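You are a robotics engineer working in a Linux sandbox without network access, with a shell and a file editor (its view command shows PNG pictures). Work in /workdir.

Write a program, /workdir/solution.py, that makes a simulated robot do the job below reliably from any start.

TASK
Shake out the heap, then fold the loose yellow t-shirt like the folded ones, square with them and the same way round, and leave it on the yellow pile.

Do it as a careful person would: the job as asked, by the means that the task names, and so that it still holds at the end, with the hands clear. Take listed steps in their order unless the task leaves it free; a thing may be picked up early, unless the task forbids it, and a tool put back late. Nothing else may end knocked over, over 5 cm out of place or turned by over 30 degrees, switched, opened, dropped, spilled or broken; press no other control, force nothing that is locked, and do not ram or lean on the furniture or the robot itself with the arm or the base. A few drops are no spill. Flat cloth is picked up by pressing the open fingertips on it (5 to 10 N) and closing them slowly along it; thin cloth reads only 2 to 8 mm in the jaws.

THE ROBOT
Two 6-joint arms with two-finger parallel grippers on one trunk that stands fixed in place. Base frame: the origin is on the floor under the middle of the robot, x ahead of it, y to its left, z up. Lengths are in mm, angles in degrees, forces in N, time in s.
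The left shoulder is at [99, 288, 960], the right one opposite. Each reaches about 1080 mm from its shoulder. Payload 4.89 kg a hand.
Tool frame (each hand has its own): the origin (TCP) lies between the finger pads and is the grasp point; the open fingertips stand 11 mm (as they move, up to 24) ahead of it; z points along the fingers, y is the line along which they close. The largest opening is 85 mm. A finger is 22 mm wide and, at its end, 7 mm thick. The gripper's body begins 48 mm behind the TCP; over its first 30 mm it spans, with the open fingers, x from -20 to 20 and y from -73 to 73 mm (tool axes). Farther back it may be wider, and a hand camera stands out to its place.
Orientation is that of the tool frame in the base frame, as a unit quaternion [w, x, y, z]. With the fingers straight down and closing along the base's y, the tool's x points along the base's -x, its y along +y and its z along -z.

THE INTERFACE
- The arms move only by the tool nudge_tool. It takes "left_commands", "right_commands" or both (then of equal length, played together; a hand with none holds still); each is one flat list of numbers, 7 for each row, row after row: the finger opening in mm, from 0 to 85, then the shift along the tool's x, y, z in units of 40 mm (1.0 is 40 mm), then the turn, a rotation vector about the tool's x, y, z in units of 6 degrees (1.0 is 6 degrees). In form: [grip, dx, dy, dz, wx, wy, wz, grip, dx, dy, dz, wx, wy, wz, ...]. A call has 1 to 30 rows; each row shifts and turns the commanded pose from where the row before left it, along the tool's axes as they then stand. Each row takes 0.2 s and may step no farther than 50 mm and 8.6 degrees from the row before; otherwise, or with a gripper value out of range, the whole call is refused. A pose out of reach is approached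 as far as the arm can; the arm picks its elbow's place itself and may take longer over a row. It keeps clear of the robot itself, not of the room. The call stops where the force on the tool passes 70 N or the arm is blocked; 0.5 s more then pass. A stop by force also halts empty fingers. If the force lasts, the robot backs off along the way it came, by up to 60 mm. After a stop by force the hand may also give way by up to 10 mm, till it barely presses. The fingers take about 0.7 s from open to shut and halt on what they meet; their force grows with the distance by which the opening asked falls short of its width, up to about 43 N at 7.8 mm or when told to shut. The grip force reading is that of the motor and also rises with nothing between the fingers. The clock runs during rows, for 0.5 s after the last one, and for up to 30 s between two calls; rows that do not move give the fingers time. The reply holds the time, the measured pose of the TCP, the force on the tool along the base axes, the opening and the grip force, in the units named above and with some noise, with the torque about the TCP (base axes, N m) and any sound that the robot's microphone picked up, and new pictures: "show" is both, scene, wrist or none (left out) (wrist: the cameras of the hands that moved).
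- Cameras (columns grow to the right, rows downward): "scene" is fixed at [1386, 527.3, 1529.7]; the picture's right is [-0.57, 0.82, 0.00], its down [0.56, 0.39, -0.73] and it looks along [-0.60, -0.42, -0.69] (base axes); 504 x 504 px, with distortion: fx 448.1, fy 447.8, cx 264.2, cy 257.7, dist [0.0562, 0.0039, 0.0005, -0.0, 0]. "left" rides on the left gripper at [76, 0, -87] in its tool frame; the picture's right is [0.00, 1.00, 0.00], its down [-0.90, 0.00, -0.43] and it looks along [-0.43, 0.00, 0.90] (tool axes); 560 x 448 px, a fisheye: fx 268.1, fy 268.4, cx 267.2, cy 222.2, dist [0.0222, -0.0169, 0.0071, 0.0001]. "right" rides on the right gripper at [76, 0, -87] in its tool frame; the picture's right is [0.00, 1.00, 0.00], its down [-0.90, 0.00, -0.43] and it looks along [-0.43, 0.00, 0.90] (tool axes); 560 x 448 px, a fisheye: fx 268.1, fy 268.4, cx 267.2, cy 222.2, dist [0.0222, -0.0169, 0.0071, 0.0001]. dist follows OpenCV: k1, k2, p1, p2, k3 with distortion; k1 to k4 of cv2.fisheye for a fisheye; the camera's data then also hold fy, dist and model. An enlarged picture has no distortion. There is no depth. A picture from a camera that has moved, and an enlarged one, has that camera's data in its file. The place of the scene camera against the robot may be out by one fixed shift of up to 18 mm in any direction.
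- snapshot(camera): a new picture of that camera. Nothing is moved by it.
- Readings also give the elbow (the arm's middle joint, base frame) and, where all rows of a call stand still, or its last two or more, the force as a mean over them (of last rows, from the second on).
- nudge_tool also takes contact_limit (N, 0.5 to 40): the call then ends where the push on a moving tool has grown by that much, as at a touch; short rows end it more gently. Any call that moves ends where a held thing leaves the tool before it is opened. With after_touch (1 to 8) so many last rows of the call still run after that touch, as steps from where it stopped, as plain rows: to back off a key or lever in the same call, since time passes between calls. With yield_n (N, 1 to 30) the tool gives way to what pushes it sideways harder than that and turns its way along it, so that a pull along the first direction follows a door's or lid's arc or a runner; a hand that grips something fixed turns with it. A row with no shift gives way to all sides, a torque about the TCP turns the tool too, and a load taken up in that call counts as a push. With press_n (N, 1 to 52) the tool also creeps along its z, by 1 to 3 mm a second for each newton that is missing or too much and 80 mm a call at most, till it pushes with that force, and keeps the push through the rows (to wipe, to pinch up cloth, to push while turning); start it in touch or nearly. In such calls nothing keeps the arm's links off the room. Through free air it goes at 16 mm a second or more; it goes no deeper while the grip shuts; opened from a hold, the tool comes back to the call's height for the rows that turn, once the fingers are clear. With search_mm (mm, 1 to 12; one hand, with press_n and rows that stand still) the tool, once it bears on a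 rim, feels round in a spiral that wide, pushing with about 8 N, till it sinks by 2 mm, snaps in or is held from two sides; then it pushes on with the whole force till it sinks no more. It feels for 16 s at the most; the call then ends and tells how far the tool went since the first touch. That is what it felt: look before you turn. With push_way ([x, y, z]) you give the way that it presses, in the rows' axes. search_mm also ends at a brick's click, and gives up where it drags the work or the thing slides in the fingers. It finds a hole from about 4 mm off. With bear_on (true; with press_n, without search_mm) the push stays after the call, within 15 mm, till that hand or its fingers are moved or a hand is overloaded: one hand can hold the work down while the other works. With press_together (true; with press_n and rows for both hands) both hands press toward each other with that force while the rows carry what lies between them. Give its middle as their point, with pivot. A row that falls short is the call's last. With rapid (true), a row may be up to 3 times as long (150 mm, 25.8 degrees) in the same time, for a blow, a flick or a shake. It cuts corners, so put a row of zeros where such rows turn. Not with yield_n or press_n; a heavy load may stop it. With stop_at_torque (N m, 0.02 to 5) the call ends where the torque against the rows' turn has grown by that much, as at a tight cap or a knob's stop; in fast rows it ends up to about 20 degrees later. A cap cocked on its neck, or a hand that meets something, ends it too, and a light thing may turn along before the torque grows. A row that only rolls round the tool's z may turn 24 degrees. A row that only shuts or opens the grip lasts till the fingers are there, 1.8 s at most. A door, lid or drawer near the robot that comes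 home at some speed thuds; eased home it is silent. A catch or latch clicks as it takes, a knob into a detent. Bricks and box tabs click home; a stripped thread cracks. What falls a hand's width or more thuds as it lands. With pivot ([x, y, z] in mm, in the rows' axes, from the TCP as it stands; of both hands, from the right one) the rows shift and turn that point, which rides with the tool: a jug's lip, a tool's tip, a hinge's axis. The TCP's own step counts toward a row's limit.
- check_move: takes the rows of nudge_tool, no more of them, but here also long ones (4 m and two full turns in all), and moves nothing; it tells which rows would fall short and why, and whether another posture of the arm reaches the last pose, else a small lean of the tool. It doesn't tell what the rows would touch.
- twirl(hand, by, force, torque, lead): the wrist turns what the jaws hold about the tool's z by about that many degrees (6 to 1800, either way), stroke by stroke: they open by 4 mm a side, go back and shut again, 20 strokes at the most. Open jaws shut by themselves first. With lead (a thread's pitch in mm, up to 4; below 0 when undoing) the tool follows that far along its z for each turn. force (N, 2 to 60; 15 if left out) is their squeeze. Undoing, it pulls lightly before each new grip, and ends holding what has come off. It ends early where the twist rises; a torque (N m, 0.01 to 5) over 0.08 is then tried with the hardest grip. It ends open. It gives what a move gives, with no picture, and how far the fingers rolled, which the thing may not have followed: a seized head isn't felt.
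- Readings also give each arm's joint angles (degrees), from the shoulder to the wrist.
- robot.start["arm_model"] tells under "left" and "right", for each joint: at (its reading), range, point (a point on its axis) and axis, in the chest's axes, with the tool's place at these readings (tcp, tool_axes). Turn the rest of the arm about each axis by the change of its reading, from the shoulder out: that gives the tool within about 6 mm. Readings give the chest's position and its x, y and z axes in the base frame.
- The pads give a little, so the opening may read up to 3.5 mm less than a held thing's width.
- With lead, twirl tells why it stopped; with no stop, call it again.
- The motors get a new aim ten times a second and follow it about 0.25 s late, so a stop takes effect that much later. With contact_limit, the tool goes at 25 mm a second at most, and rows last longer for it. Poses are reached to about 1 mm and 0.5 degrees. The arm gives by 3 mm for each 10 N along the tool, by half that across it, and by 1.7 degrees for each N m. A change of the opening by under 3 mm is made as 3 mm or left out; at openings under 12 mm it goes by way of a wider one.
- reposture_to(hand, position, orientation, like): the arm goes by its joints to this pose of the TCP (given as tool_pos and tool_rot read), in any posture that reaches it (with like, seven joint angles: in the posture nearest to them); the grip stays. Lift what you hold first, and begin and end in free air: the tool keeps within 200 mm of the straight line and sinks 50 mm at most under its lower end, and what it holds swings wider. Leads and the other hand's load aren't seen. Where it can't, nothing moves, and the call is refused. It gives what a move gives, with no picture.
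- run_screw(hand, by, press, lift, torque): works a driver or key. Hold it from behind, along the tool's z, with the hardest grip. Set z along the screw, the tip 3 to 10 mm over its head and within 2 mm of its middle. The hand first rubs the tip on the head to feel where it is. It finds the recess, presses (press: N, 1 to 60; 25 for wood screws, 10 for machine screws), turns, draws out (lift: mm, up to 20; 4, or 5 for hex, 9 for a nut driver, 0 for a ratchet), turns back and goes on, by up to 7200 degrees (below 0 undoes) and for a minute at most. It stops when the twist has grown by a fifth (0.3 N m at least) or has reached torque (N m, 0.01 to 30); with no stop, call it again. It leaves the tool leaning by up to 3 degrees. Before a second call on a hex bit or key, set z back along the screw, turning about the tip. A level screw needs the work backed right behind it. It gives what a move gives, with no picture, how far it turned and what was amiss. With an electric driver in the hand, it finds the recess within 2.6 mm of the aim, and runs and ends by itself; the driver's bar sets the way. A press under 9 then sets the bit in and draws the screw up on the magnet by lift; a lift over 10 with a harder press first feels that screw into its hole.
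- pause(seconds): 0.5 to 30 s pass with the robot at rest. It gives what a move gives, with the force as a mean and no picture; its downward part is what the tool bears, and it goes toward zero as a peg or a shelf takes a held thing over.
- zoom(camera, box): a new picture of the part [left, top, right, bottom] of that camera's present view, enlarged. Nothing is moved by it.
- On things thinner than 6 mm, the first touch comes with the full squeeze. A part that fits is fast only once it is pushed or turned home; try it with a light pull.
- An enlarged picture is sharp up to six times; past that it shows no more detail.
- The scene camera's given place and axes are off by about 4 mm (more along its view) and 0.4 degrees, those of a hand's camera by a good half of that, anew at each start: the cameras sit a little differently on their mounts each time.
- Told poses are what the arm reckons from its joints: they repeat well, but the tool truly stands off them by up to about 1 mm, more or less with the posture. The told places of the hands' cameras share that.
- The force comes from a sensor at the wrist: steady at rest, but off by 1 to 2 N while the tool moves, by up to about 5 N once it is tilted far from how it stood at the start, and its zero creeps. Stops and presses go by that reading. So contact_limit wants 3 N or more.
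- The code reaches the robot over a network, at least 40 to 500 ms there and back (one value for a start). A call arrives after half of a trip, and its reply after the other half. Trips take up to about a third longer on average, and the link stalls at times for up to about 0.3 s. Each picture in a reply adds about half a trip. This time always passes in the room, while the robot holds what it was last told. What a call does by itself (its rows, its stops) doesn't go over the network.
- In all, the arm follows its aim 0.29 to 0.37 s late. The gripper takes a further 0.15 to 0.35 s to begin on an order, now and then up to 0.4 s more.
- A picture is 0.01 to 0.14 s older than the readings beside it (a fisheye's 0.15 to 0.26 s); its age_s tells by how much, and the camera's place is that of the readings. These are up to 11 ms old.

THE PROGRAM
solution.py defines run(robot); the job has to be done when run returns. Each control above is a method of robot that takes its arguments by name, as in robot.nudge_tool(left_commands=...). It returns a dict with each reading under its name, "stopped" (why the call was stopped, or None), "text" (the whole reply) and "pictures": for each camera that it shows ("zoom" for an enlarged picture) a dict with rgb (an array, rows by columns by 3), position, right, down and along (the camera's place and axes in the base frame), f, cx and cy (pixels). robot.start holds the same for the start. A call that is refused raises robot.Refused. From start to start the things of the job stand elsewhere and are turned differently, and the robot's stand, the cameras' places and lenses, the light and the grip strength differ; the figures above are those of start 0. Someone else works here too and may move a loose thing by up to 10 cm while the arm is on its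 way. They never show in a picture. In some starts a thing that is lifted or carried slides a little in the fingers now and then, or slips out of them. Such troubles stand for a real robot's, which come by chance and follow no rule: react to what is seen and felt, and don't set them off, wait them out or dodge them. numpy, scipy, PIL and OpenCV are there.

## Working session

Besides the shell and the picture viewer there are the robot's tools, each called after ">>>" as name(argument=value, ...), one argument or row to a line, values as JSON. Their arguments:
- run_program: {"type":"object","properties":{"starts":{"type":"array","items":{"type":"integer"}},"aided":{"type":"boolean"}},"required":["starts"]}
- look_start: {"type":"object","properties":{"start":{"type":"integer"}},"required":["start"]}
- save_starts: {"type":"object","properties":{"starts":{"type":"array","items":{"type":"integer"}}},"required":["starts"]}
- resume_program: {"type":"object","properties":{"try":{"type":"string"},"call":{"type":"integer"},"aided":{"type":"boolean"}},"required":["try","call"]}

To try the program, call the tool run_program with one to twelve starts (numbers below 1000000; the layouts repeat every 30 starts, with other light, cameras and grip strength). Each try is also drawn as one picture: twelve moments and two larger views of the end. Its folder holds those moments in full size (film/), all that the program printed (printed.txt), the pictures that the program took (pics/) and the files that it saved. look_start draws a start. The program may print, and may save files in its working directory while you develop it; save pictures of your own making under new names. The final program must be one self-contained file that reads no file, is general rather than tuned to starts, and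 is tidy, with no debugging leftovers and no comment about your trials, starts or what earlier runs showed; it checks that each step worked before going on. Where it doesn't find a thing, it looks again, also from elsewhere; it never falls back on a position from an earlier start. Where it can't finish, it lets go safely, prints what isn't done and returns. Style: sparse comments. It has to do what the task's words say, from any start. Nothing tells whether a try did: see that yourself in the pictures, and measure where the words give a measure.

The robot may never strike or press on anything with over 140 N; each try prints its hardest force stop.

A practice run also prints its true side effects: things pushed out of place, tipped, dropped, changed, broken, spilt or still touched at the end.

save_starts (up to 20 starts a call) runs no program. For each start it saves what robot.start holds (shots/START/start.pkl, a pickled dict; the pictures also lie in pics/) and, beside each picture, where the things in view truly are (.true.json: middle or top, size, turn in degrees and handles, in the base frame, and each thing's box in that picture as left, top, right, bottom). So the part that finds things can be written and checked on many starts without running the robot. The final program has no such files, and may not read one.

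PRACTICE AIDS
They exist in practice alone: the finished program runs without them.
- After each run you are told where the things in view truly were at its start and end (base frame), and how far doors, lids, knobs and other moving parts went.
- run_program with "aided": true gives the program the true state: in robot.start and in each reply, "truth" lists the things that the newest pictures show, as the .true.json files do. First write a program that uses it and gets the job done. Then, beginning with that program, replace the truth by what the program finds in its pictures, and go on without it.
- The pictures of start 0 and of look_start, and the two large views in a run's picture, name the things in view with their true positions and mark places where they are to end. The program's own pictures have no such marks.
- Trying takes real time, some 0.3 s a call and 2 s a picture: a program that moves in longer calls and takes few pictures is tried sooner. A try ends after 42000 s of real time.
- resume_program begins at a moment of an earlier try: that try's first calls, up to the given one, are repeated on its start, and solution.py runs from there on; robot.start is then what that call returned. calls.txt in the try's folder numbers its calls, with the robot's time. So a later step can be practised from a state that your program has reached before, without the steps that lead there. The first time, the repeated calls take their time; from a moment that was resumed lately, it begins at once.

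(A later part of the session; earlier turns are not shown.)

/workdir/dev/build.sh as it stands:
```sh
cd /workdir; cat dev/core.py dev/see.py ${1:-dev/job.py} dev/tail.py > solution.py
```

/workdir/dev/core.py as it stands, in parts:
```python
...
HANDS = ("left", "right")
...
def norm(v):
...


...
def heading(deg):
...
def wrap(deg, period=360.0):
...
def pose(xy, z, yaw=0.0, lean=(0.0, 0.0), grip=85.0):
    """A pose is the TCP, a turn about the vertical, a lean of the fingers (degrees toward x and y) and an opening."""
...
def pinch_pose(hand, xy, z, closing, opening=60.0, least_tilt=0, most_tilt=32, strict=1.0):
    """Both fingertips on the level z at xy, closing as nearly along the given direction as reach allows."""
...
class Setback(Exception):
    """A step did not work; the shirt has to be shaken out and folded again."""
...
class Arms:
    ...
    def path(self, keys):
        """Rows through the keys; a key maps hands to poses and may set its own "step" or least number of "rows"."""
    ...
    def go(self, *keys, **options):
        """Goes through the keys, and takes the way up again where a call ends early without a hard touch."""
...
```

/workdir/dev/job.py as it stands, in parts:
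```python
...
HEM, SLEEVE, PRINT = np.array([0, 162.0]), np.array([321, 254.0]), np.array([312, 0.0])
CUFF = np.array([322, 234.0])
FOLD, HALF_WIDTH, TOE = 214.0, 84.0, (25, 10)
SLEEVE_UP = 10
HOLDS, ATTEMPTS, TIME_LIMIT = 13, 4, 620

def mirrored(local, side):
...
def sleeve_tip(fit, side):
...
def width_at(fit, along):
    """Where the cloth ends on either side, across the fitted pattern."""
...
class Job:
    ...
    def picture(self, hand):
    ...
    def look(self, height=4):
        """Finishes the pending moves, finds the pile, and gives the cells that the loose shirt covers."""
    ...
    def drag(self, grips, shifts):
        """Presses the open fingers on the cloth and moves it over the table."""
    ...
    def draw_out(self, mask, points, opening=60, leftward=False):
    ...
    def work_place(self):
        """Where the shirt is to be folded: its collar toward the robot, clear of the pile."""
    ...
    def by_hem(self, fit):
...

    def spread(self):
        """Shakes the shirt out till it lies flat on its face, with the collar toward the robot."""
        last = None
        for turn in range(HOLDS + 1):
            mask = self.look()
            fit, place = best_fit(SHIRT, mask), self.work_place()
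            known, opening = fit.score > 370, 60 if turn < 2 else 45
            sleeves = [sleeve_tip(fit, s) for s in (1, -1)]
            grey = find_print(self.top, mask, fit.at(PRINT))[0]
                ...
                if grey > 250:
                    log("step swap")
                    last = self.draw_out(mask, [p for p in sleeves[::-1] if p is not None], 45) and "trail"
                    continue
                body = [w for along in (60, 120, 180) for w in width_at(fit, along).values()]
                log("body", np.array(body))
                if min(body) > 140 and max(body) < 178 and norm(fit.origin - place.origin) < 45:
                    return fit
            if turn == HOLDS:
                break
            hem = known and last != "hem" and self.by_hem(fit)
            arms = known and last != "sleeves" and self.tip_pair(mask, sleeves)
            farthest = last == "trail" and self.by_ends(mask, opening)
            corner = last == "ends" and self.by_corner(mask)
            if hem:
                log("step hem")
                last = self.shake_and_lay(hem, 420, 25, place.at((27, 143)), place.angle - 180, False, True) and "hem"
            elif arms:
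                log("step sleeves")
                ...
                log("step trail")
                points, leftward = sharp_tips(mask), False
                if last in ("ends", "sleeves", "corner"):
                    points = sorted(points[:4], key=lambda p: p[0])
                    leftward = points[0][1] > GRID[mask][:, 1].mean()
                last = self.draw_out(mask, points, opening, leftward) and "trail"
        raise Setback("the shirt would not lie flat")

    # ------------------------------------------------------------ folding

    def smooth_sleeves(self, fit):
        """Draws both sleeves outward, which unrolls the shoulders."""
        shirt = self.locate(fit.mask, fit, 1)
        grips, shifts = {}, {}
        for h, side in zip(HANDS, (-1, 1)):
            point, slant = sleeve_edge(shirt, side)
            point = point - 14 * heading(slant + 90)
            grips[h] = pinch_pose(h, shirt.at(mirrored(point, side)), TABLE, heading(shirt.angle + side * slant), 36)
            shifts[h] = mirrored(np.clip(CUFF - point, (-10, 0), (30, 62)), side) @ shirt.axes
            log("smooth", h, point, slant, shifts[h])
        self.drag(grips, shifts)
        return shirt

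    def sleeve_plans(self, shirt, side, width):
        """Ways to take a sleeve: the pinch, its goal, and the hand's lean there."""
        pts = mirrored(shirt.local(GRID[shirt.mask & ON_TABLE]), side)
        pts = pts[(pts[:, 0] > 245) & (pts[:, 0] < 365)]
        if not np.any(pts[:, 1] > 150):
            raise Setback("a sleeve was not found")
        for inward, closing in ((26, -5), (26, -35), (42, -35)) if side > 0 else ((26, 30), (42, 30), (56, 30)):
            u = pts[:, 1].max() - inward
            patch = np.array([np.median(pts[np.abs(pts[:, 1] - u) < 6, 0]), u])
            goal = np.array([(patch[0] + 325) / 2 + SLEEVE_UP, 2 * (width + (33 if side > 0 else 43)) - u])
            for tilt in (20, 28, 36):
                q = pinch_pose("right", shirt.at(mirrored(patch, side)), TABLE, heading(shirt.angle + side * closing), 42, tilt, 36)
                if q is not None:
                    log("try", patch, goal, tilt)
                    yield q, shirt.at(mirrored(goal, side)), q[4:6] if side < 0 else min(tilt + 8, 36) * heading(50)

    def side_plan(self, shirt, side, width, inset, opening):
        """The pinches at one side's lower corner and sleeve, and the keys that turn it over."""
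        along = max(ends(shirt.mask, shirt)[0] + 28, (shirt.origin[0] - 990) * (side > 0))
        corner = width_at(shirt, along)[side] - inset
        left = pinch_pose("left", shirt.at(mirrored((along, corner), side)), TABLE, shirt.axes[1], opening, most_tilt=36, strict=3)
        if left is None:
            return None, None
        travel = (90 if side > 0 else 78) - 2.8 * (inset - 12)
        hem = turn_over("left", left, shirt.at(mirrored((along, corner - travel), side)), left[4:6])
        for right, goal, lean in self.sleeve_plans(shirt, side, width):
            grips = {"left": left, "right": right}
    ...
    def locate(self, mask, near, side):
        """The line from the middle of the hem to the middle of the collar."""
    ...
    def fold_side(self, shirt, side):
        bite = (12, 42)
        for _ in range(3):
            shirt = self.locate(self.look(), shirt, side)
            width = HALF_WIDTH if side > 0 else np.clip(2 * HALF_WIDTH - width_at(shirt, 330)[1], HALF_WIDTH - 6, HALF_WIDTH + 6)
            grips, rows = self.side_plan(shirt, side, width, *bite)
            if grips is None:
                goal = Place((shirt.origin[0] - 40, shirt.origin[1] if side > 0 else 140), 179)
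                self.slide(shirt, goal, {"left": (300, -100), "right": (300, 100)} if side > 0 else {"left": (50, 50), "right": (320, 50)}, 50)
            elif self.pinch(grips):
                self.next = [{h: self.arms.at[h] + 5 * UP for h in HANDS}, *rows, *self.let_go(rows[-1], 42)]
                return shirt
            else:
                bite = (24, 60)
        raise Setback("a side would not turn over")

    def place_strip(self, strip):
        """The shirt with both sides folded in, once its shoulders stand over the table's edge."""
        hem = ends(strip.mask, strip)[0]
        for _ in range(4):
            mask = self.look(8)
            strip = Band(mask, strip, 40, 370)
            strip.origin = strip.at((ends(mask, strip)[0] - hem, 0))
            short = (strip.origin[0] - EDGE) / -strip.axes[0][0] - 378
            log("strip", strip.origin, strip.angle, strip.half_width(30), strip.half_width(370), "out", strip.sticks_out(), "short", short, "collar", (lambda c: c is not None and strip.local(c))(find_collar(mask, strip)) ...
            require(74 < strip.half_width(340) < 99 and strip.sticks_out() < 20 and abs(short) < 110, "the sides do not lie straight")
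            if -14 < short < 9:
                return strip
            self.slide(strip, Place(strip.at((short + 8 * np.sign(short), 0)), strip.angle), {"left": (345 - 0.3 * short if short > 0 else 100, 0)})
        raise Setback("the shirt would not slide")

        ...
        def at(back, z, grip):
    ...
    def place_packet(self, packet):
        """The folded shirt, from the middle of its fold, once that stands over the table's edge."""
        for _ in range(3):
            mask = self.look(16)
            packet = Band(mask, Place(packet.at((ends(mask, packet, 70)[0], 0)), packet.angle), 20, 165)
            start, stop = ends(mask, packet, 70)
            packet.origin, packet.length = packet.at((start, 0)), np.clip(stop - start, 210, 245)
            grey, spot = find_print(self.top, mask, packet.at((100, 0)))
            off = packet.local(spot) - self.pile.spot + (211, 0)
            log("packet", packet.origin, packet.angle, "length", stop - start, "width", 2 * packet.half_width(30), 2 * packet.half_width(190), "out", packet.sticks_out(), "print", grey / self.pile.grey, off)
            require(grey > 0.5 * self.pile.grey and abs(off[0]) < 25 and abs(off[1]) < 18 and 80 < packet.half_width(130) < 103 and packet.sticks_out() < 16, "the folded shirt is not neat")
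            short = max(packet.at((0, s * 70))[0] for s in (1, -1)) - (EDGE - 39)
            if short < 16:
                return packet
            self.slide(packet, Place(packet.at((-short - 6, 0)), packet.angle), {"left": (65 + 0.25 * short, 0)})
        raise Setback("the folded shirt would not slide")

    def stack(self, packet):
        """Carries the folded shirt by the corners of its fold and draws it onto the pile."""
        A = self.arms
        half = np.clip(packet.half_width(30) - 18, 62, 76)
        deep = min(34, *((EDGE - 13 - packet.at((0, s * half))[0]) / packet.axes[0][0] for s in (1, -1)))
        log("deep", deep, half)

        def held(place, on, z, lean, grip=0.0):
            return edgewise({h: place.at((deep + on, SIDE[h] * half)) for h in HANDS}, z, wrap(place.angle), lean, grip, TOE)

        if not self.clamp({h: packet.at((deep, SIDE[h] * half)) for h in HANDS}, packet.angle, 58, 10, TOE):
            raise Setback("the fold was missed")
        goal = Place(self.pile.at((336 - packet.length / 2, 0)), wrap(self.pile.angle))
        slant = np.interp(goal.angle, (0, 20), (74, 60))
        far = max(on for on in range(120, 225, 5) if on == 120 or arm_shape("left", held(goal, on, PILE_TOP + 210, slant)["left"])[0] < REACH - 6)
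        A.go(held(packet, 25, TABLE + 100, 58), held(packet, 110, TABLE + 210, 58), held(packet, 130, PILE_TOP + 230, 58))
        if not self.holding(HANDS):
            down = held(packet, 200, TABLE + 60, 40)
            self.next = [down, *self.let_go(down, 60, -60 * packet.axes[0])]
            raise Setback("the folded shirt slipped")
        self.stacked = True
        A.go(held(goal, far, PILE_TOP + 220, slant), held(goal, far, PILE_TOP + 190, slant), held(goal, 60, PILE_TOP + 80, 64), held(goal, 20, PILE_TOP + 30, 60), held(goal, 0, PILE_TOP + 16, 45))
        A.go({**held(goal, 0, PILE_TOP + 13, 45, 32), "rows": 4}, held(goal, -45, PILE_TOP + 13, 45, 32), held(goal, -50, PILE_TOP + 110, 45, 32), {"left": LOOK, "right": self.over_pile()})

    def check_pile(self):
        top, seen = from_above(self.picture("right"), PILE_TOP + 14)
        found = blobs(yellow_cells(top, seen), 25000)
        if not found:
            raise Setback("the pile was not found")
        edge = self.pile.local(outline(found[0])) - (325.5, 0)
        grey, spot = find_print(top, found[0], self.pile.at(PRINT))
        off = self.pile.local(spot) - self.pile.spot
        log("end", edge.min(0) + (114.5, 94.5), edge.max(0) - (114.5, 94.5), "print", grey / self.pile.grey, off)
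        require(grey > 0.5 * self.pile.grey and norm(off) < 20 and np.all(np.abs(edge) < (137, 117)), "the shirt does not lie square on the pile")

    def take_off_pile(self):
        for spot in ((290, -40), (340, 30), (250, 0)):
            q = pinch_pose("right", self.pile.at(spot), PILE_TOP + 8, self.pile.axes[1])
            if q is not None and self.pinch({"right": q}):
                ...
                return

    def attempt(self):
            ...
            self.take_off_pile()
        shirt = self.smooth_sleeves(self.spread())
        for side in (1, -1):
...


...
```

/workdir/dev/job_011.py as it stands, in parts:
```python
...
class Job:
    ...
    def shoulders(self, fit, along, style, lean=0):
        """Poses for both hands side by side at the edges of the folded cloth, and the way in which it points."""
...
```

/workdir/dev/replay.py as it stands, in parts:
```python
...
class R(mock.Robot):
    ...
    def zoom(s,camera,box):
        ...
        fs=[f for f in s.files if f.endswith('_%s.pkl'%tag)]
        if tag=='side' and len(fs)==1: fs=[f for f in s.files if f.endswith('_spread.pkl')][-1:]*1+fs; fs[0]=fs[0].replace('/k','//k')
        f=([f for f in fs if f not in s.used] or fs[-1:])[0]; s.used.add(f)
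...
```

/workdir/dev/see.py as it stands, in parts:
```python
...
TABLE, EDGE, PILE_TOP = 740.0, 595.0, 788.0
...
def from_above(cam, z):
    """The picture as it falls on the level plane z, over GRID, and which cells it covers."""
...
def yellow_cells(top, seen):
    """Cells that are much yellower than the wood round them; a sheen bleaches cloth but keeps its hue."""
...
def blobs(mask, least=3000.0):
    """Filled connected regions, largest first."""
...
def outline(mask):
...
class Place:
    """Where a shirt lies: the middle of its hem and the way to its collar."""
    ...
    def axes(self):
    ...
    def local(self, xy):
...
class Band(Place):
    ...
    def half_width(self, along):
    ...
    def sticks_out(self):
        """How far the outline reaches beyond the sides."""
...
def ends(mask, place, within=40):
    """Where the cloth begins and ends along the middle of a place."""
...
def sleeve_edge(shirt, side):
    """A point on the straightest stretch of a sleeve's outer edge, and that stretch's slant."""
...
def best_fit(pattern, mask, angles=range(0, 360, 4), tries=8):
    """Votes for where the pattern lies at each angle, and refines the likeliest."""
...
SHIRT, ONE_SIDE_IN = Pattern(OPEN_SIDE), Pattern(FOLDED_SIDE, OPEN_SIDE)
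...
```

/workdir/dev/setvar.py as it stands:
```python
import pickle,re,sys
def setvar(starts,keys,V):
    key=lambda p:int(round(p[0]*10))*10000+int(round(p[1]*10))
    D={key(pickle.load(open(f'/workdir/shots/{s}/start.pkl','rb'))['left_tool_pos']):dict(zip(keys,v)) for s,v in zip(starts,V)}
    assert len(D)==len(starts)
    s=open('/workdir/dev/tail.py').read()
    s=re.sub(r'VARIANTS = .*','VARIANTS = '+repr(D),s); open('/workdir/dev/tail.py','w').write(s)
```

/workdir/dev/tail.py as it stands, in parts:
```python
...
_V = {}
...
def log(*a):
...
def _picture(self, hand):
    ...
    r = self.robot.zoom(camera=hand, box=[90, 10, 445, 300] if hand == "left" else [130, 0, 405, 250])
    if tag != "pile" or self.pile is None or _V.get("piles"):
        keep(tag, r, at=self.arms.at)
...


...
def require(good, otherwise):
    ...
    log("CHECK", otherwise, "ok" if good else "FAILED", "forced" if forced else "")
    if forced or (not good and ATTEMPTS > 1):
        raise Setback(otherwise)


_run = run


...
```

```bash
cd /workdir; python - <<'E'
import re
def sub(s,old,new):
    assert s.count(old)==1,(s.count(old),old)
    return s.replace(old,new)
s=open('dev/job.py').read()
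s=sub(s,'CUFF = np.array([322, 234.0])\n','CUFF = np.array([324, 225.0])\n')
s=sub(s,'SLEEVE_UP = 10\n','')
s=sub(s,'''goal = np.array([(patch[0] + 325) / 2 + SLEEVE_UP, 2 * (width + (33 if side > 0 else 43)) - u])''',
 '''goal = np.array([patch[0] + (7 if side > 0 else 2), 2 * (width + (35 if side > 0 else 40)) - u])''')
a=s.index('    def spread(self)'); b=s.index('            if turn == HOLDS:')
s=s[:a]+'''    def smooth_sleeves(self, fit):
        """Draws both sleeves outward, which unrolls the shoulders."""
        shirt = self.locate(fit.mask, fit, 1)
        grips, shifts = {}, {}
        for h, side in zip(HANDS, (-1, 1)):
            point, slant = sleeve_edge(shirt, side)
            point = point - 14 * heading(slant + 90)
            grips[h] = pinch_pose(h, shirt.at(mirrored(point, side)), TABLE, heading(shirt.angle + side * slant), 36)
            shifts[h] = mirrored(np.clip(CUFF - point, (-10, 0), (30, 55)), side) @ shirt.axes
            log("smooth", h, point, slant, shifts[h])
        self.drag(grips, shifts)

    def spread(self):
        """Shakes the shirt out till it lies flat on its face, with the collar toward the robot."""
        last = None
        for turn in range(HOLDS + 1):
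            mask = self.look()
            fit, place = best_fit(SHIRT, mask), self.work_place()
            known, opening = fit.score > 370, 60 if turn < 2 else 45
            sleeves = [sleeve_tip(fit, s) for s in (1, -1)]
            reach = min(0 if p is None else abs(fit.local(p)[1]) for p in sleeves)
            grey = find_print(self.top, mask, fit.at(PRINT))[0]
            log("fit", fit.origin, fit.angle, fit.score, fit.filled, fit.outside, "sleeves", np.array([0 if p is None else abs(fit.local(p)[1]) for p in sleeves]), "print", grey, "last", last)
            if known and fit.filled > 0.75 and abs(wrap(fit.angle - 176)) < 20:
                if grey > 250:
                    log("step swap")
                    last = self.draw_out(mask, [p for p in sleeves[::-1] if p is not None], 45) and "trail"
                    continue
                body = [w for along in (60, 120, 180) for w in width_at(fit, along).values()]
                log("body", np.array(body))
                if min(body) > 140 and max(body) < 178 and norm(fit.origin - place.origin) < 50:
                    if reach > (205 if last == "smooth" else 226):
                        return fit
                    if reach > 189 and last != "smooth":
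                        log("step smooth")
                        self.smooth_sleeves(fit)
                        last = "smooth"
                        continue
'''+s[b:]
a=s.index('    def smooth_sleeves(self, fit):', s.index('# ------------------------------------------------------------ folding')); b=s.index('    def sleeve_plans(')
s=s[:a]+s[b:]
s=sub(s,'hem = known and last != "hem" and self.by_hem(fit)','hem = known and last not in ("hem", "smooth") and self.by_hem(fit)')
s=sub(s,'shirt = self.smooth_sleeves(self.spread())','shirt = self.spread()')
s=sub(s,'goal = Place((shirt.origin[0] - 40, shirt.origin[1] if side > 0 else 140), 179)','goal = Place((min(shirt.origin[0], 992), max(shirt.origin[1], 150) if side > 0 else 135), 178)')
s=sub(s,'''        hem = ends(strip.mask, strip)[0]
        for _ in range(4):''','''        for _ in range(4):''')
s=sub(s,'strip.origin = strip.at((ends(mask, strip)[0] - hem, 0))','strip.origin = strip.at((ends(mask, strip)[0], 0))')
s=sub(s,'/ -strip.axes[0][0] - 378','/ -strip.axes[0][0] - 379')
s=sub(s,'if -14 < short < 9:','if -10 < short < 8:')
s=sub(s,'short + 8 * np.sign(short)','short + (10 if short > 0 else -3)')
s=sub(s,'''            start, stop = ends(mask, packet, 70)
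            packet.origin, packet.length = packet.at((start, 0)), np.clip(stop - start, 210, 245)
''','''            packet.origin = packet.at((ends(mask, packet, 70)[0], 0))
''')
s=sub(s,'''            off = packet.local(spot) - self.pile.spot + (211, 0)
''','''            packet.extra, aside = packet.local(spot) - self.pile.spot + (211, 0)
''')
s=sub(s,'"length", stop - start,','"length", np.diff(ends(mask, packet, 70))[0],')
s=sub(s,'"print", grey / self.pile.grey, off)\n            require(grey > 0.5 * self.pile.grey and abs(off[0]) < 25 and abs(off[1]) < 18 and 80 < packet.half_width(130) < 103 and packet.sticks_out() < 16, "the folded shirt is not neat")',
 '"print", grey / self.pile.grey, np.array([packet.extra, aside]))\n            require(grey > 0.5 * self.pile.grey and -28 < packet.extra < 23 and abs(aside) < 17, "the collar does not lie in the middle on top")\n            require(76 < packet.half_width(130) < 100 and packet.sticks_out() < 16, "the folded shirt is not square")')
s=sub(s,'(336 - packet.length / 2, 0)','(220 - 0.3 * packet.extra, 0)')
a=s.index('    def check_pile('); b=s.index('    def take_off_pile')
s=s[:a]+'''    def pile_outline(self, z):
        top, seen = from_above(self.picture("right"), z)
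        found = blobs(yellow_cells(top, seen), 20000)
        if not found:
            raise Setback("the pile was not found")
        return top, found[0], self.pile.local(outline(found[0])) - (325.5, 0)

    def check_pile(self):
        top, mask, edge = self.pile_outline(PILE_TOP + 14)
        grey, spot = find_print(top, mask, self.pile.at(PRINT))
        off = np.abs(self.pile.local(spot) - self.pile.spot)
        log("end", edge.min(0) + (114.5, 94.5), edge.max(0) - (114.5, 94.5), "print", grey / self.pile.grey, self.pile.local(spot) - self.pile.spot)
        require(grey > 0.5 * self.pile.grey and np.all(off < (30, 18)), "the collar does not lie in the middle of the pile")
        require(np.all(np.abs(edge) < (137, 117)) and np.all(np.ptp(edge, axis=0) < (253, 213)), "the shirt does not lie square on the pile")
        # Seen at a slant, cloth that stands up seems to reach beyond the pile.
        angle = wrap(self.pile.angle)
        self.arms.go({"right": pose(self.pile.at((200, 0)), 985, angle, 40 * heading(angle))})
        beyond = self.pile_outline(PILE_TOP + 46)[2][:, 0].max() - edge[:, 0].max()
        log("slant", beyond)
        require(beyond < 0, "the collar stands up")

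'''+s[b:]
open('dev/job.py','w').write(s)
t=open('dev/tail.py').read()
t=sub(t,'''    if tag != "pile" or''','''    if tag == "end" and self.arms.at["right"][Z] < 1000:
        tag = "slant"
    if tag != "pile" or''')
t=sub(t,'''    if forced or (not good and ATTEMPTS > 1):''','''    if forced or (not good and ATTEMPTS > 1 and otherwise not in _V.get("lax", ())):''')
t=sub(t,'''_run = run
''','''_find_print = find_print


def find_print(top, mask, near):
    f = sys._getframe(1)
    area, spot = _find_print(top, mask, near)
    if f.f_code.co_name == "spread" and _V.get("fail") == "swap" and f.f_locals["last"] == "hem":
        _V["fail"] = None
        return 1000, spot
    return area, spot


_run = run
''')
open('dev/tail.py','w').write(t)
E
cat > dev/var15.py <<'E'
import sys; sys.path.insert(0,'/workdir/dev')
from setvar import setvar
starts=[1,2,0,3,9,6,7,11,12,13,16,19]
F=["sides do not","collar does not lie in the middle on top",None,None,"square on the pile",None,None,None,"swap",None,None,"square on the pile"]
setvar(starts,["ATTEMPTS","fail","lax"],[(2,f,("the collar stands up",)) for f in F])
E
python dev/var15.py; sh dev/build.sh
python - <<'E'
s=open('/workdir/dev/replay.py').read()
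s=s.replace("""        if tag=='side' and len(fs)==1""","""        if tag=='slant' and not fs: fs=[f for f in s.files if f.endswith('_end.pkl')]
        if tag=='spread' and s.files[0].split('/')[-2].startswith('019'): fs+=[f.replace('/k','//k') for f in s.files if f.endswith('_side.pkl')][:1]
        if tag=='side' and len(fs)==1""")
open('/workdir/dev/replay.py','w').write(s)
E
for a in "019 3" "019 6 0" "019 8 0" "019 7"; do python dev/replay.py $a 2>&1 | grep -v "below surface" | cut -c1-200; done
```

```text
variant {'ATTEMPTS': 2, 'fail': None, 'lax': ('the collar stands up',)}
step trail
step ends
step hem
step smooth
shirt [1007.5, 186.5] 177.15 fit [1009.5, 186.1] 177.11 557.67 hem -1.34 [[163, 160], [161, 162], [161, 160], [196, 205], [199, 155]]
smooth left [318.8, 195.6] 20 [-3.8, 29.6]
smooth right [318.9, 183.8] 20 [-7.1, -40.9]
shirt [990.2, 200.2] 178.14 fit [990.1, 199.7] 178.08 621.94 hem -1.52 [[163, 161], [162, 167], [159, 170], [238, 240], [190, 170]]
try [323.6, 212.4] [330.6, 25.6] 20
plan 70.59 [651.9, 177.0, 779.5, 83.1, 18.0, 21.4, 0.0]
shirt [1005.4, 183.4] 177.02 fit [997.3, 186.8] 176.94 677.56 hem 6.38 [[87, 159], [89, 165], [90, 169], [89, 243], [89, 202]]
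slide [1005.4, 183.4] 177.02 [992.0, 135.0] 178
shirt [961.5, 140.1] 177.65 fit [961.6, 141.1] 177.78 587.89 hem 0.08 [[86, 159], [93, 164], [93, 168], [95, 245], [92, 179]]
try [317.4, 234.8] [319.4, 1.2] 20
try [317.4, 234.8] [319.4, 1.2] 28
plan 16.61 [636.6, 145.2, 779.5, 57.6, 15.0, 23.7, 0.0]
strip [961.8, 159.3] 181.74 87.7 86.0 out 2.05 short -12.05 collar False [[83, 90], [87, 88], [87, 85], [86, 88], [82, 84]]
CHECK the sides do not lie straight ok 
slide [961.8, 159.3] 181.74 [976.8, 159.7] 181.74
strip [961.8, 159.3] 181.74 87.7 86.01 out 2.03 short -12.05 collar False [[83, 90], [87, 88], [87, 85], [86, 88], [82, 84]]
CHECK the sides do not lie straight ok 
slide [961.8, 159.3] 181.74 [976.8, 159.7] 181.74
strip [961.8, 159.3] 181.74 87.7 86.01 out 2.03 short -12.05 collar False [[83, 90], [87, 88], [87, 85], [86, 88], [82, 84]]
CHECK the sides do not lie straight ok 
slide [961.8, 159.3] 181.74 [976.8, 159.7] 181.74
strip [961.8, 159.3] 181.74 87.7 86.01 out 2.03 short -12.05 collar False [[83, 90], [87, 88], [87, 85], [86, 88], [82, 84]]
CHECK the sides do not lie straight ok 
slide [961.8, 159.3] 181.74 [976.8, 159.7] 181.74
SETBACK the shirt would not slide
shirt [960.2, 176.4] -177.85 fit [960.3, 148.1] 178.32 403.86 hem -5.04 [[122, 127], [121, 138], [115, 147], [108, 249], [101, 126]]
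SETBACK a sleeve was not found
Not done: the shirt does not lie neatly folded on the pile, because a sleeve was not found
sim 144 s, 46 calls
variant {'ATTEMPTS': 2, 'fail': None, 'lax': ('the collar stands up',)}
step trail
step ends
step sleeves
step hem
step smooth
shirt [1006.3, 140.8] 177.97 fit [998.3, 138.5] 177.93 657.68 hem 8.94 [[158, 160], [161, 160], [162, 154], [210, 200], [172, 150]]
smooth left [319.3, 191.9] 20 [-3.5, 33.2]
smooth right [320.0, 200.9] 20 [-4.9, -23.9]
shirt [1008.2, 149.4] 179.4 fit [980.1, 148.0] 178.67 789.58 hem 24.31 [[150, 156], [161, 163], [162, 163], [223, 225], [191, 175]]
try [337.8, 225.2] [344.8, 12.8] 20
plan 28.49 [656.2, 131.9, 779.4, 84.4, 18.0, 21.4, 0.0]
shirt [1006.9, 130.6] 176.39 fit [995.1, 135.8] 176.83 663.61 hem 14.22 [[81, 160], [84, 162], [84, 162], [87, 224], [89, 180]]
try [331.4, 224.7] [333.4, 19.5] 20
plan 20.42 [669.3, 161.9, 779.5, 56.4, 15.5, 23.3, 0.0]
strip [1000.8, 155.8] 181.36 81.81 85.02 out 1.87 short 26.88 collar [413.9, -3.8] [[83, 81], [82, 83], [83, 85], [85, 83], [83, 85]]
CHECK the sides do not lie straight ok 
slide [1000.8, 155.8] 181.36 [963.9, 155.0] 181.36
strip [960.5, 155.9] 181.68 79.9 83.62 out 2.9 short -13.32 collar False [[81, 81], [81, 81], [82, 82], [83, 83], [83, 85]]
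CHECK the sides do not lie straight ok 
slide [960.5, 155.9] 181.68 [976.8, 156.4] 181.68
strip [960.5, 155.2] 181.42 80.42 84.19 out 1.52 short -13.43 collar False [[80, 81], [81, 81], [82, 82], [84, 82], [84, 84]]
CHECK the sides do not lie straight ok 
slide [960.5, 155.2] 181.42 [976.9, 155.6] 181.42
strip [960.5, 155.2] 181.42 80.42 84.19 out 1.52 short -13.43 collar False [[80, 81], [81, 81], [82, 82], [84, 82], [84, 84]]
CHECK the sides do not lie straight ok 
slide [960.5, 155.2] 181.42 [976.9, 155.6] 181.42
SETBACK the shirt would not slide
shirt [1007.0, 172.5] -178.01 fit [997.0, 133.2] 178.03 477.17 hem 7.99 [[118, 121], [115, 131], [108, 139], [100, 234], [94, 147]]
SETBACK a sleeve was not found
Not done: the shirt does not lie neatly folded on the pile, because a sleeve was not found
sim 155 s, 49 calls
variant {'ATTEMPTS': 2, 'fail': None, 'lax': ('the collar stands up',)}
step trail
step ends
step hem
shirt [1003.1, 150.6] 174.84 fit [987.5, 152.3] 175.61 836.41 hem 12.76 [[163, 162], [165, 162], [166, 162], [241, 227], [207, 213]]
try [328.9, 234.5] [335.9, 3.5] 20
plan 35.75 [661.2, 169.0, 779.5, 79.8, 18.0, 21.4, 0.0]
shirt [1002.1, 133.4] 172.99 fit [995.2, 137.1] 174.3 634.51 hem 5.88 [[88, 161], [88, 160], [85, 160], [80, 229], [74, 201]]
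try [331.9, 225.5] [333.9, 34.5] 20
plan 27.72 [666.7, 197.5, 779.0, 53.0, 21.7, 28.7, 0.0]
strip [999.2, 153.2] 173.64 87.85 83.07 out 2.64 short 27.75 collar [417.2, 7.3] [[85, 89], [87, 87], [88, 86], [83, 83], [81, 84]]
CHECK the sides do not lie straight ok 
slide [999.2, 153.2] 173.64 [961.7, 157.4] 173.64
strip [964.7, 165.2] 175.37 86.78 82.63 out 4.06 short -8.08 collar False [[86, 87], [86, 86], [86, 85], [82, 83], [79, 88]]
CHECK the sides do not lie straight ok 
clamp 386.62 70
packet [565.8, 206.8] -2.78 length 199.69 width 174.02 172.85 out 4.5 print 0.92 [4.3, -10.4]
CHECK the collar does not lie in the middle on top ok 
CHECK the folded shirt is not square ok 
deep 12.84 69.01
end [6.1, -5.6] [12.1, -1.0] print 0.96 [15.9, -10.6]
CHECK the collar does not lie in the middle of the pile ok 
CHECK the shirt does not lie square on the pile ok 
slant -15.08
CHECK the collar stands up ok 
sim 136 s, 38 calls
variant {'ATTEMPTS': 2, 'fail': None, 'lax': ('the collar stands up',)}
step trail
step ends
step hem
step sleeves
step smooth
shirt [967.2, 167.1] 178.7 fit [967.3, 169.4] 179.01 692.91 hem 0.47 [[160, 158], [159, 164], [158, 182], [256, 144], [162, 40]]
smooth left [242.8, 189.3] 24 [-29.2, 36.4]
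smooth right [300.5, 226.9] 40 [-23.5, 0.5]
shirt [967.2, 167.1] 178.7 fit [967.3, 169.4] 179.01 692.91 hem 0.47 [[160, 158], [159, 164], [158, 182], [256, 144], [162, 40]]
try [310.0, 230.4] [317.0, 7.6] 20
plan 54.43 [643.1, 158.3, 779.5, 83.7, 18.0, 21.4, 0.0]
shirt [972.8, 143.9] 172.63 fit [972.5, 141.6] 172.33 494.68 hem -0.34 [[96, 161], [86, 164], [79, 159], [90, 184], [93, 41]]
try [269.9, 178.3] [271.9, 57.7] 20
plan 70.78 [703.0, 226.1, 779.3, 52.6, 19.4, 25.4, 0.0]
strip [957.9, 175.5] 180.62 90.22 71.54 out 19.21 short -16.1 collar False [[91, 87], [87, 88], [77, 81], [76, 92], [72, 40]]
CHECK the sides do not lie straight FAILED 
SETBACK the sides do not lie straight
step smooth
shirt [967.2, 167.1] 178.7 fit [967.3, 169.4] 179.01 692.91 hem 0.47 [[160, 158], [159, 164], [158, 182], [256, 144], [162, 40]]
smooth left [242.8, 189.3] 24 [-29.2, 36.4]
smooth right [300.5, 226.9] 40 [-23.5, 0.5]
shirt [976.2, 178.1] 177.76 fit [973.4, 143.6] 173.07 347.11 hem -2.74 [[131, 131], [114, 138], [94, 142], [94, 147], [95, 33]]
SETBACK a sleeve was not found
Not done: the shirt does not lie neatly folded on the pile, because a sleeve was not found
sim 134 s, 41 calls
```

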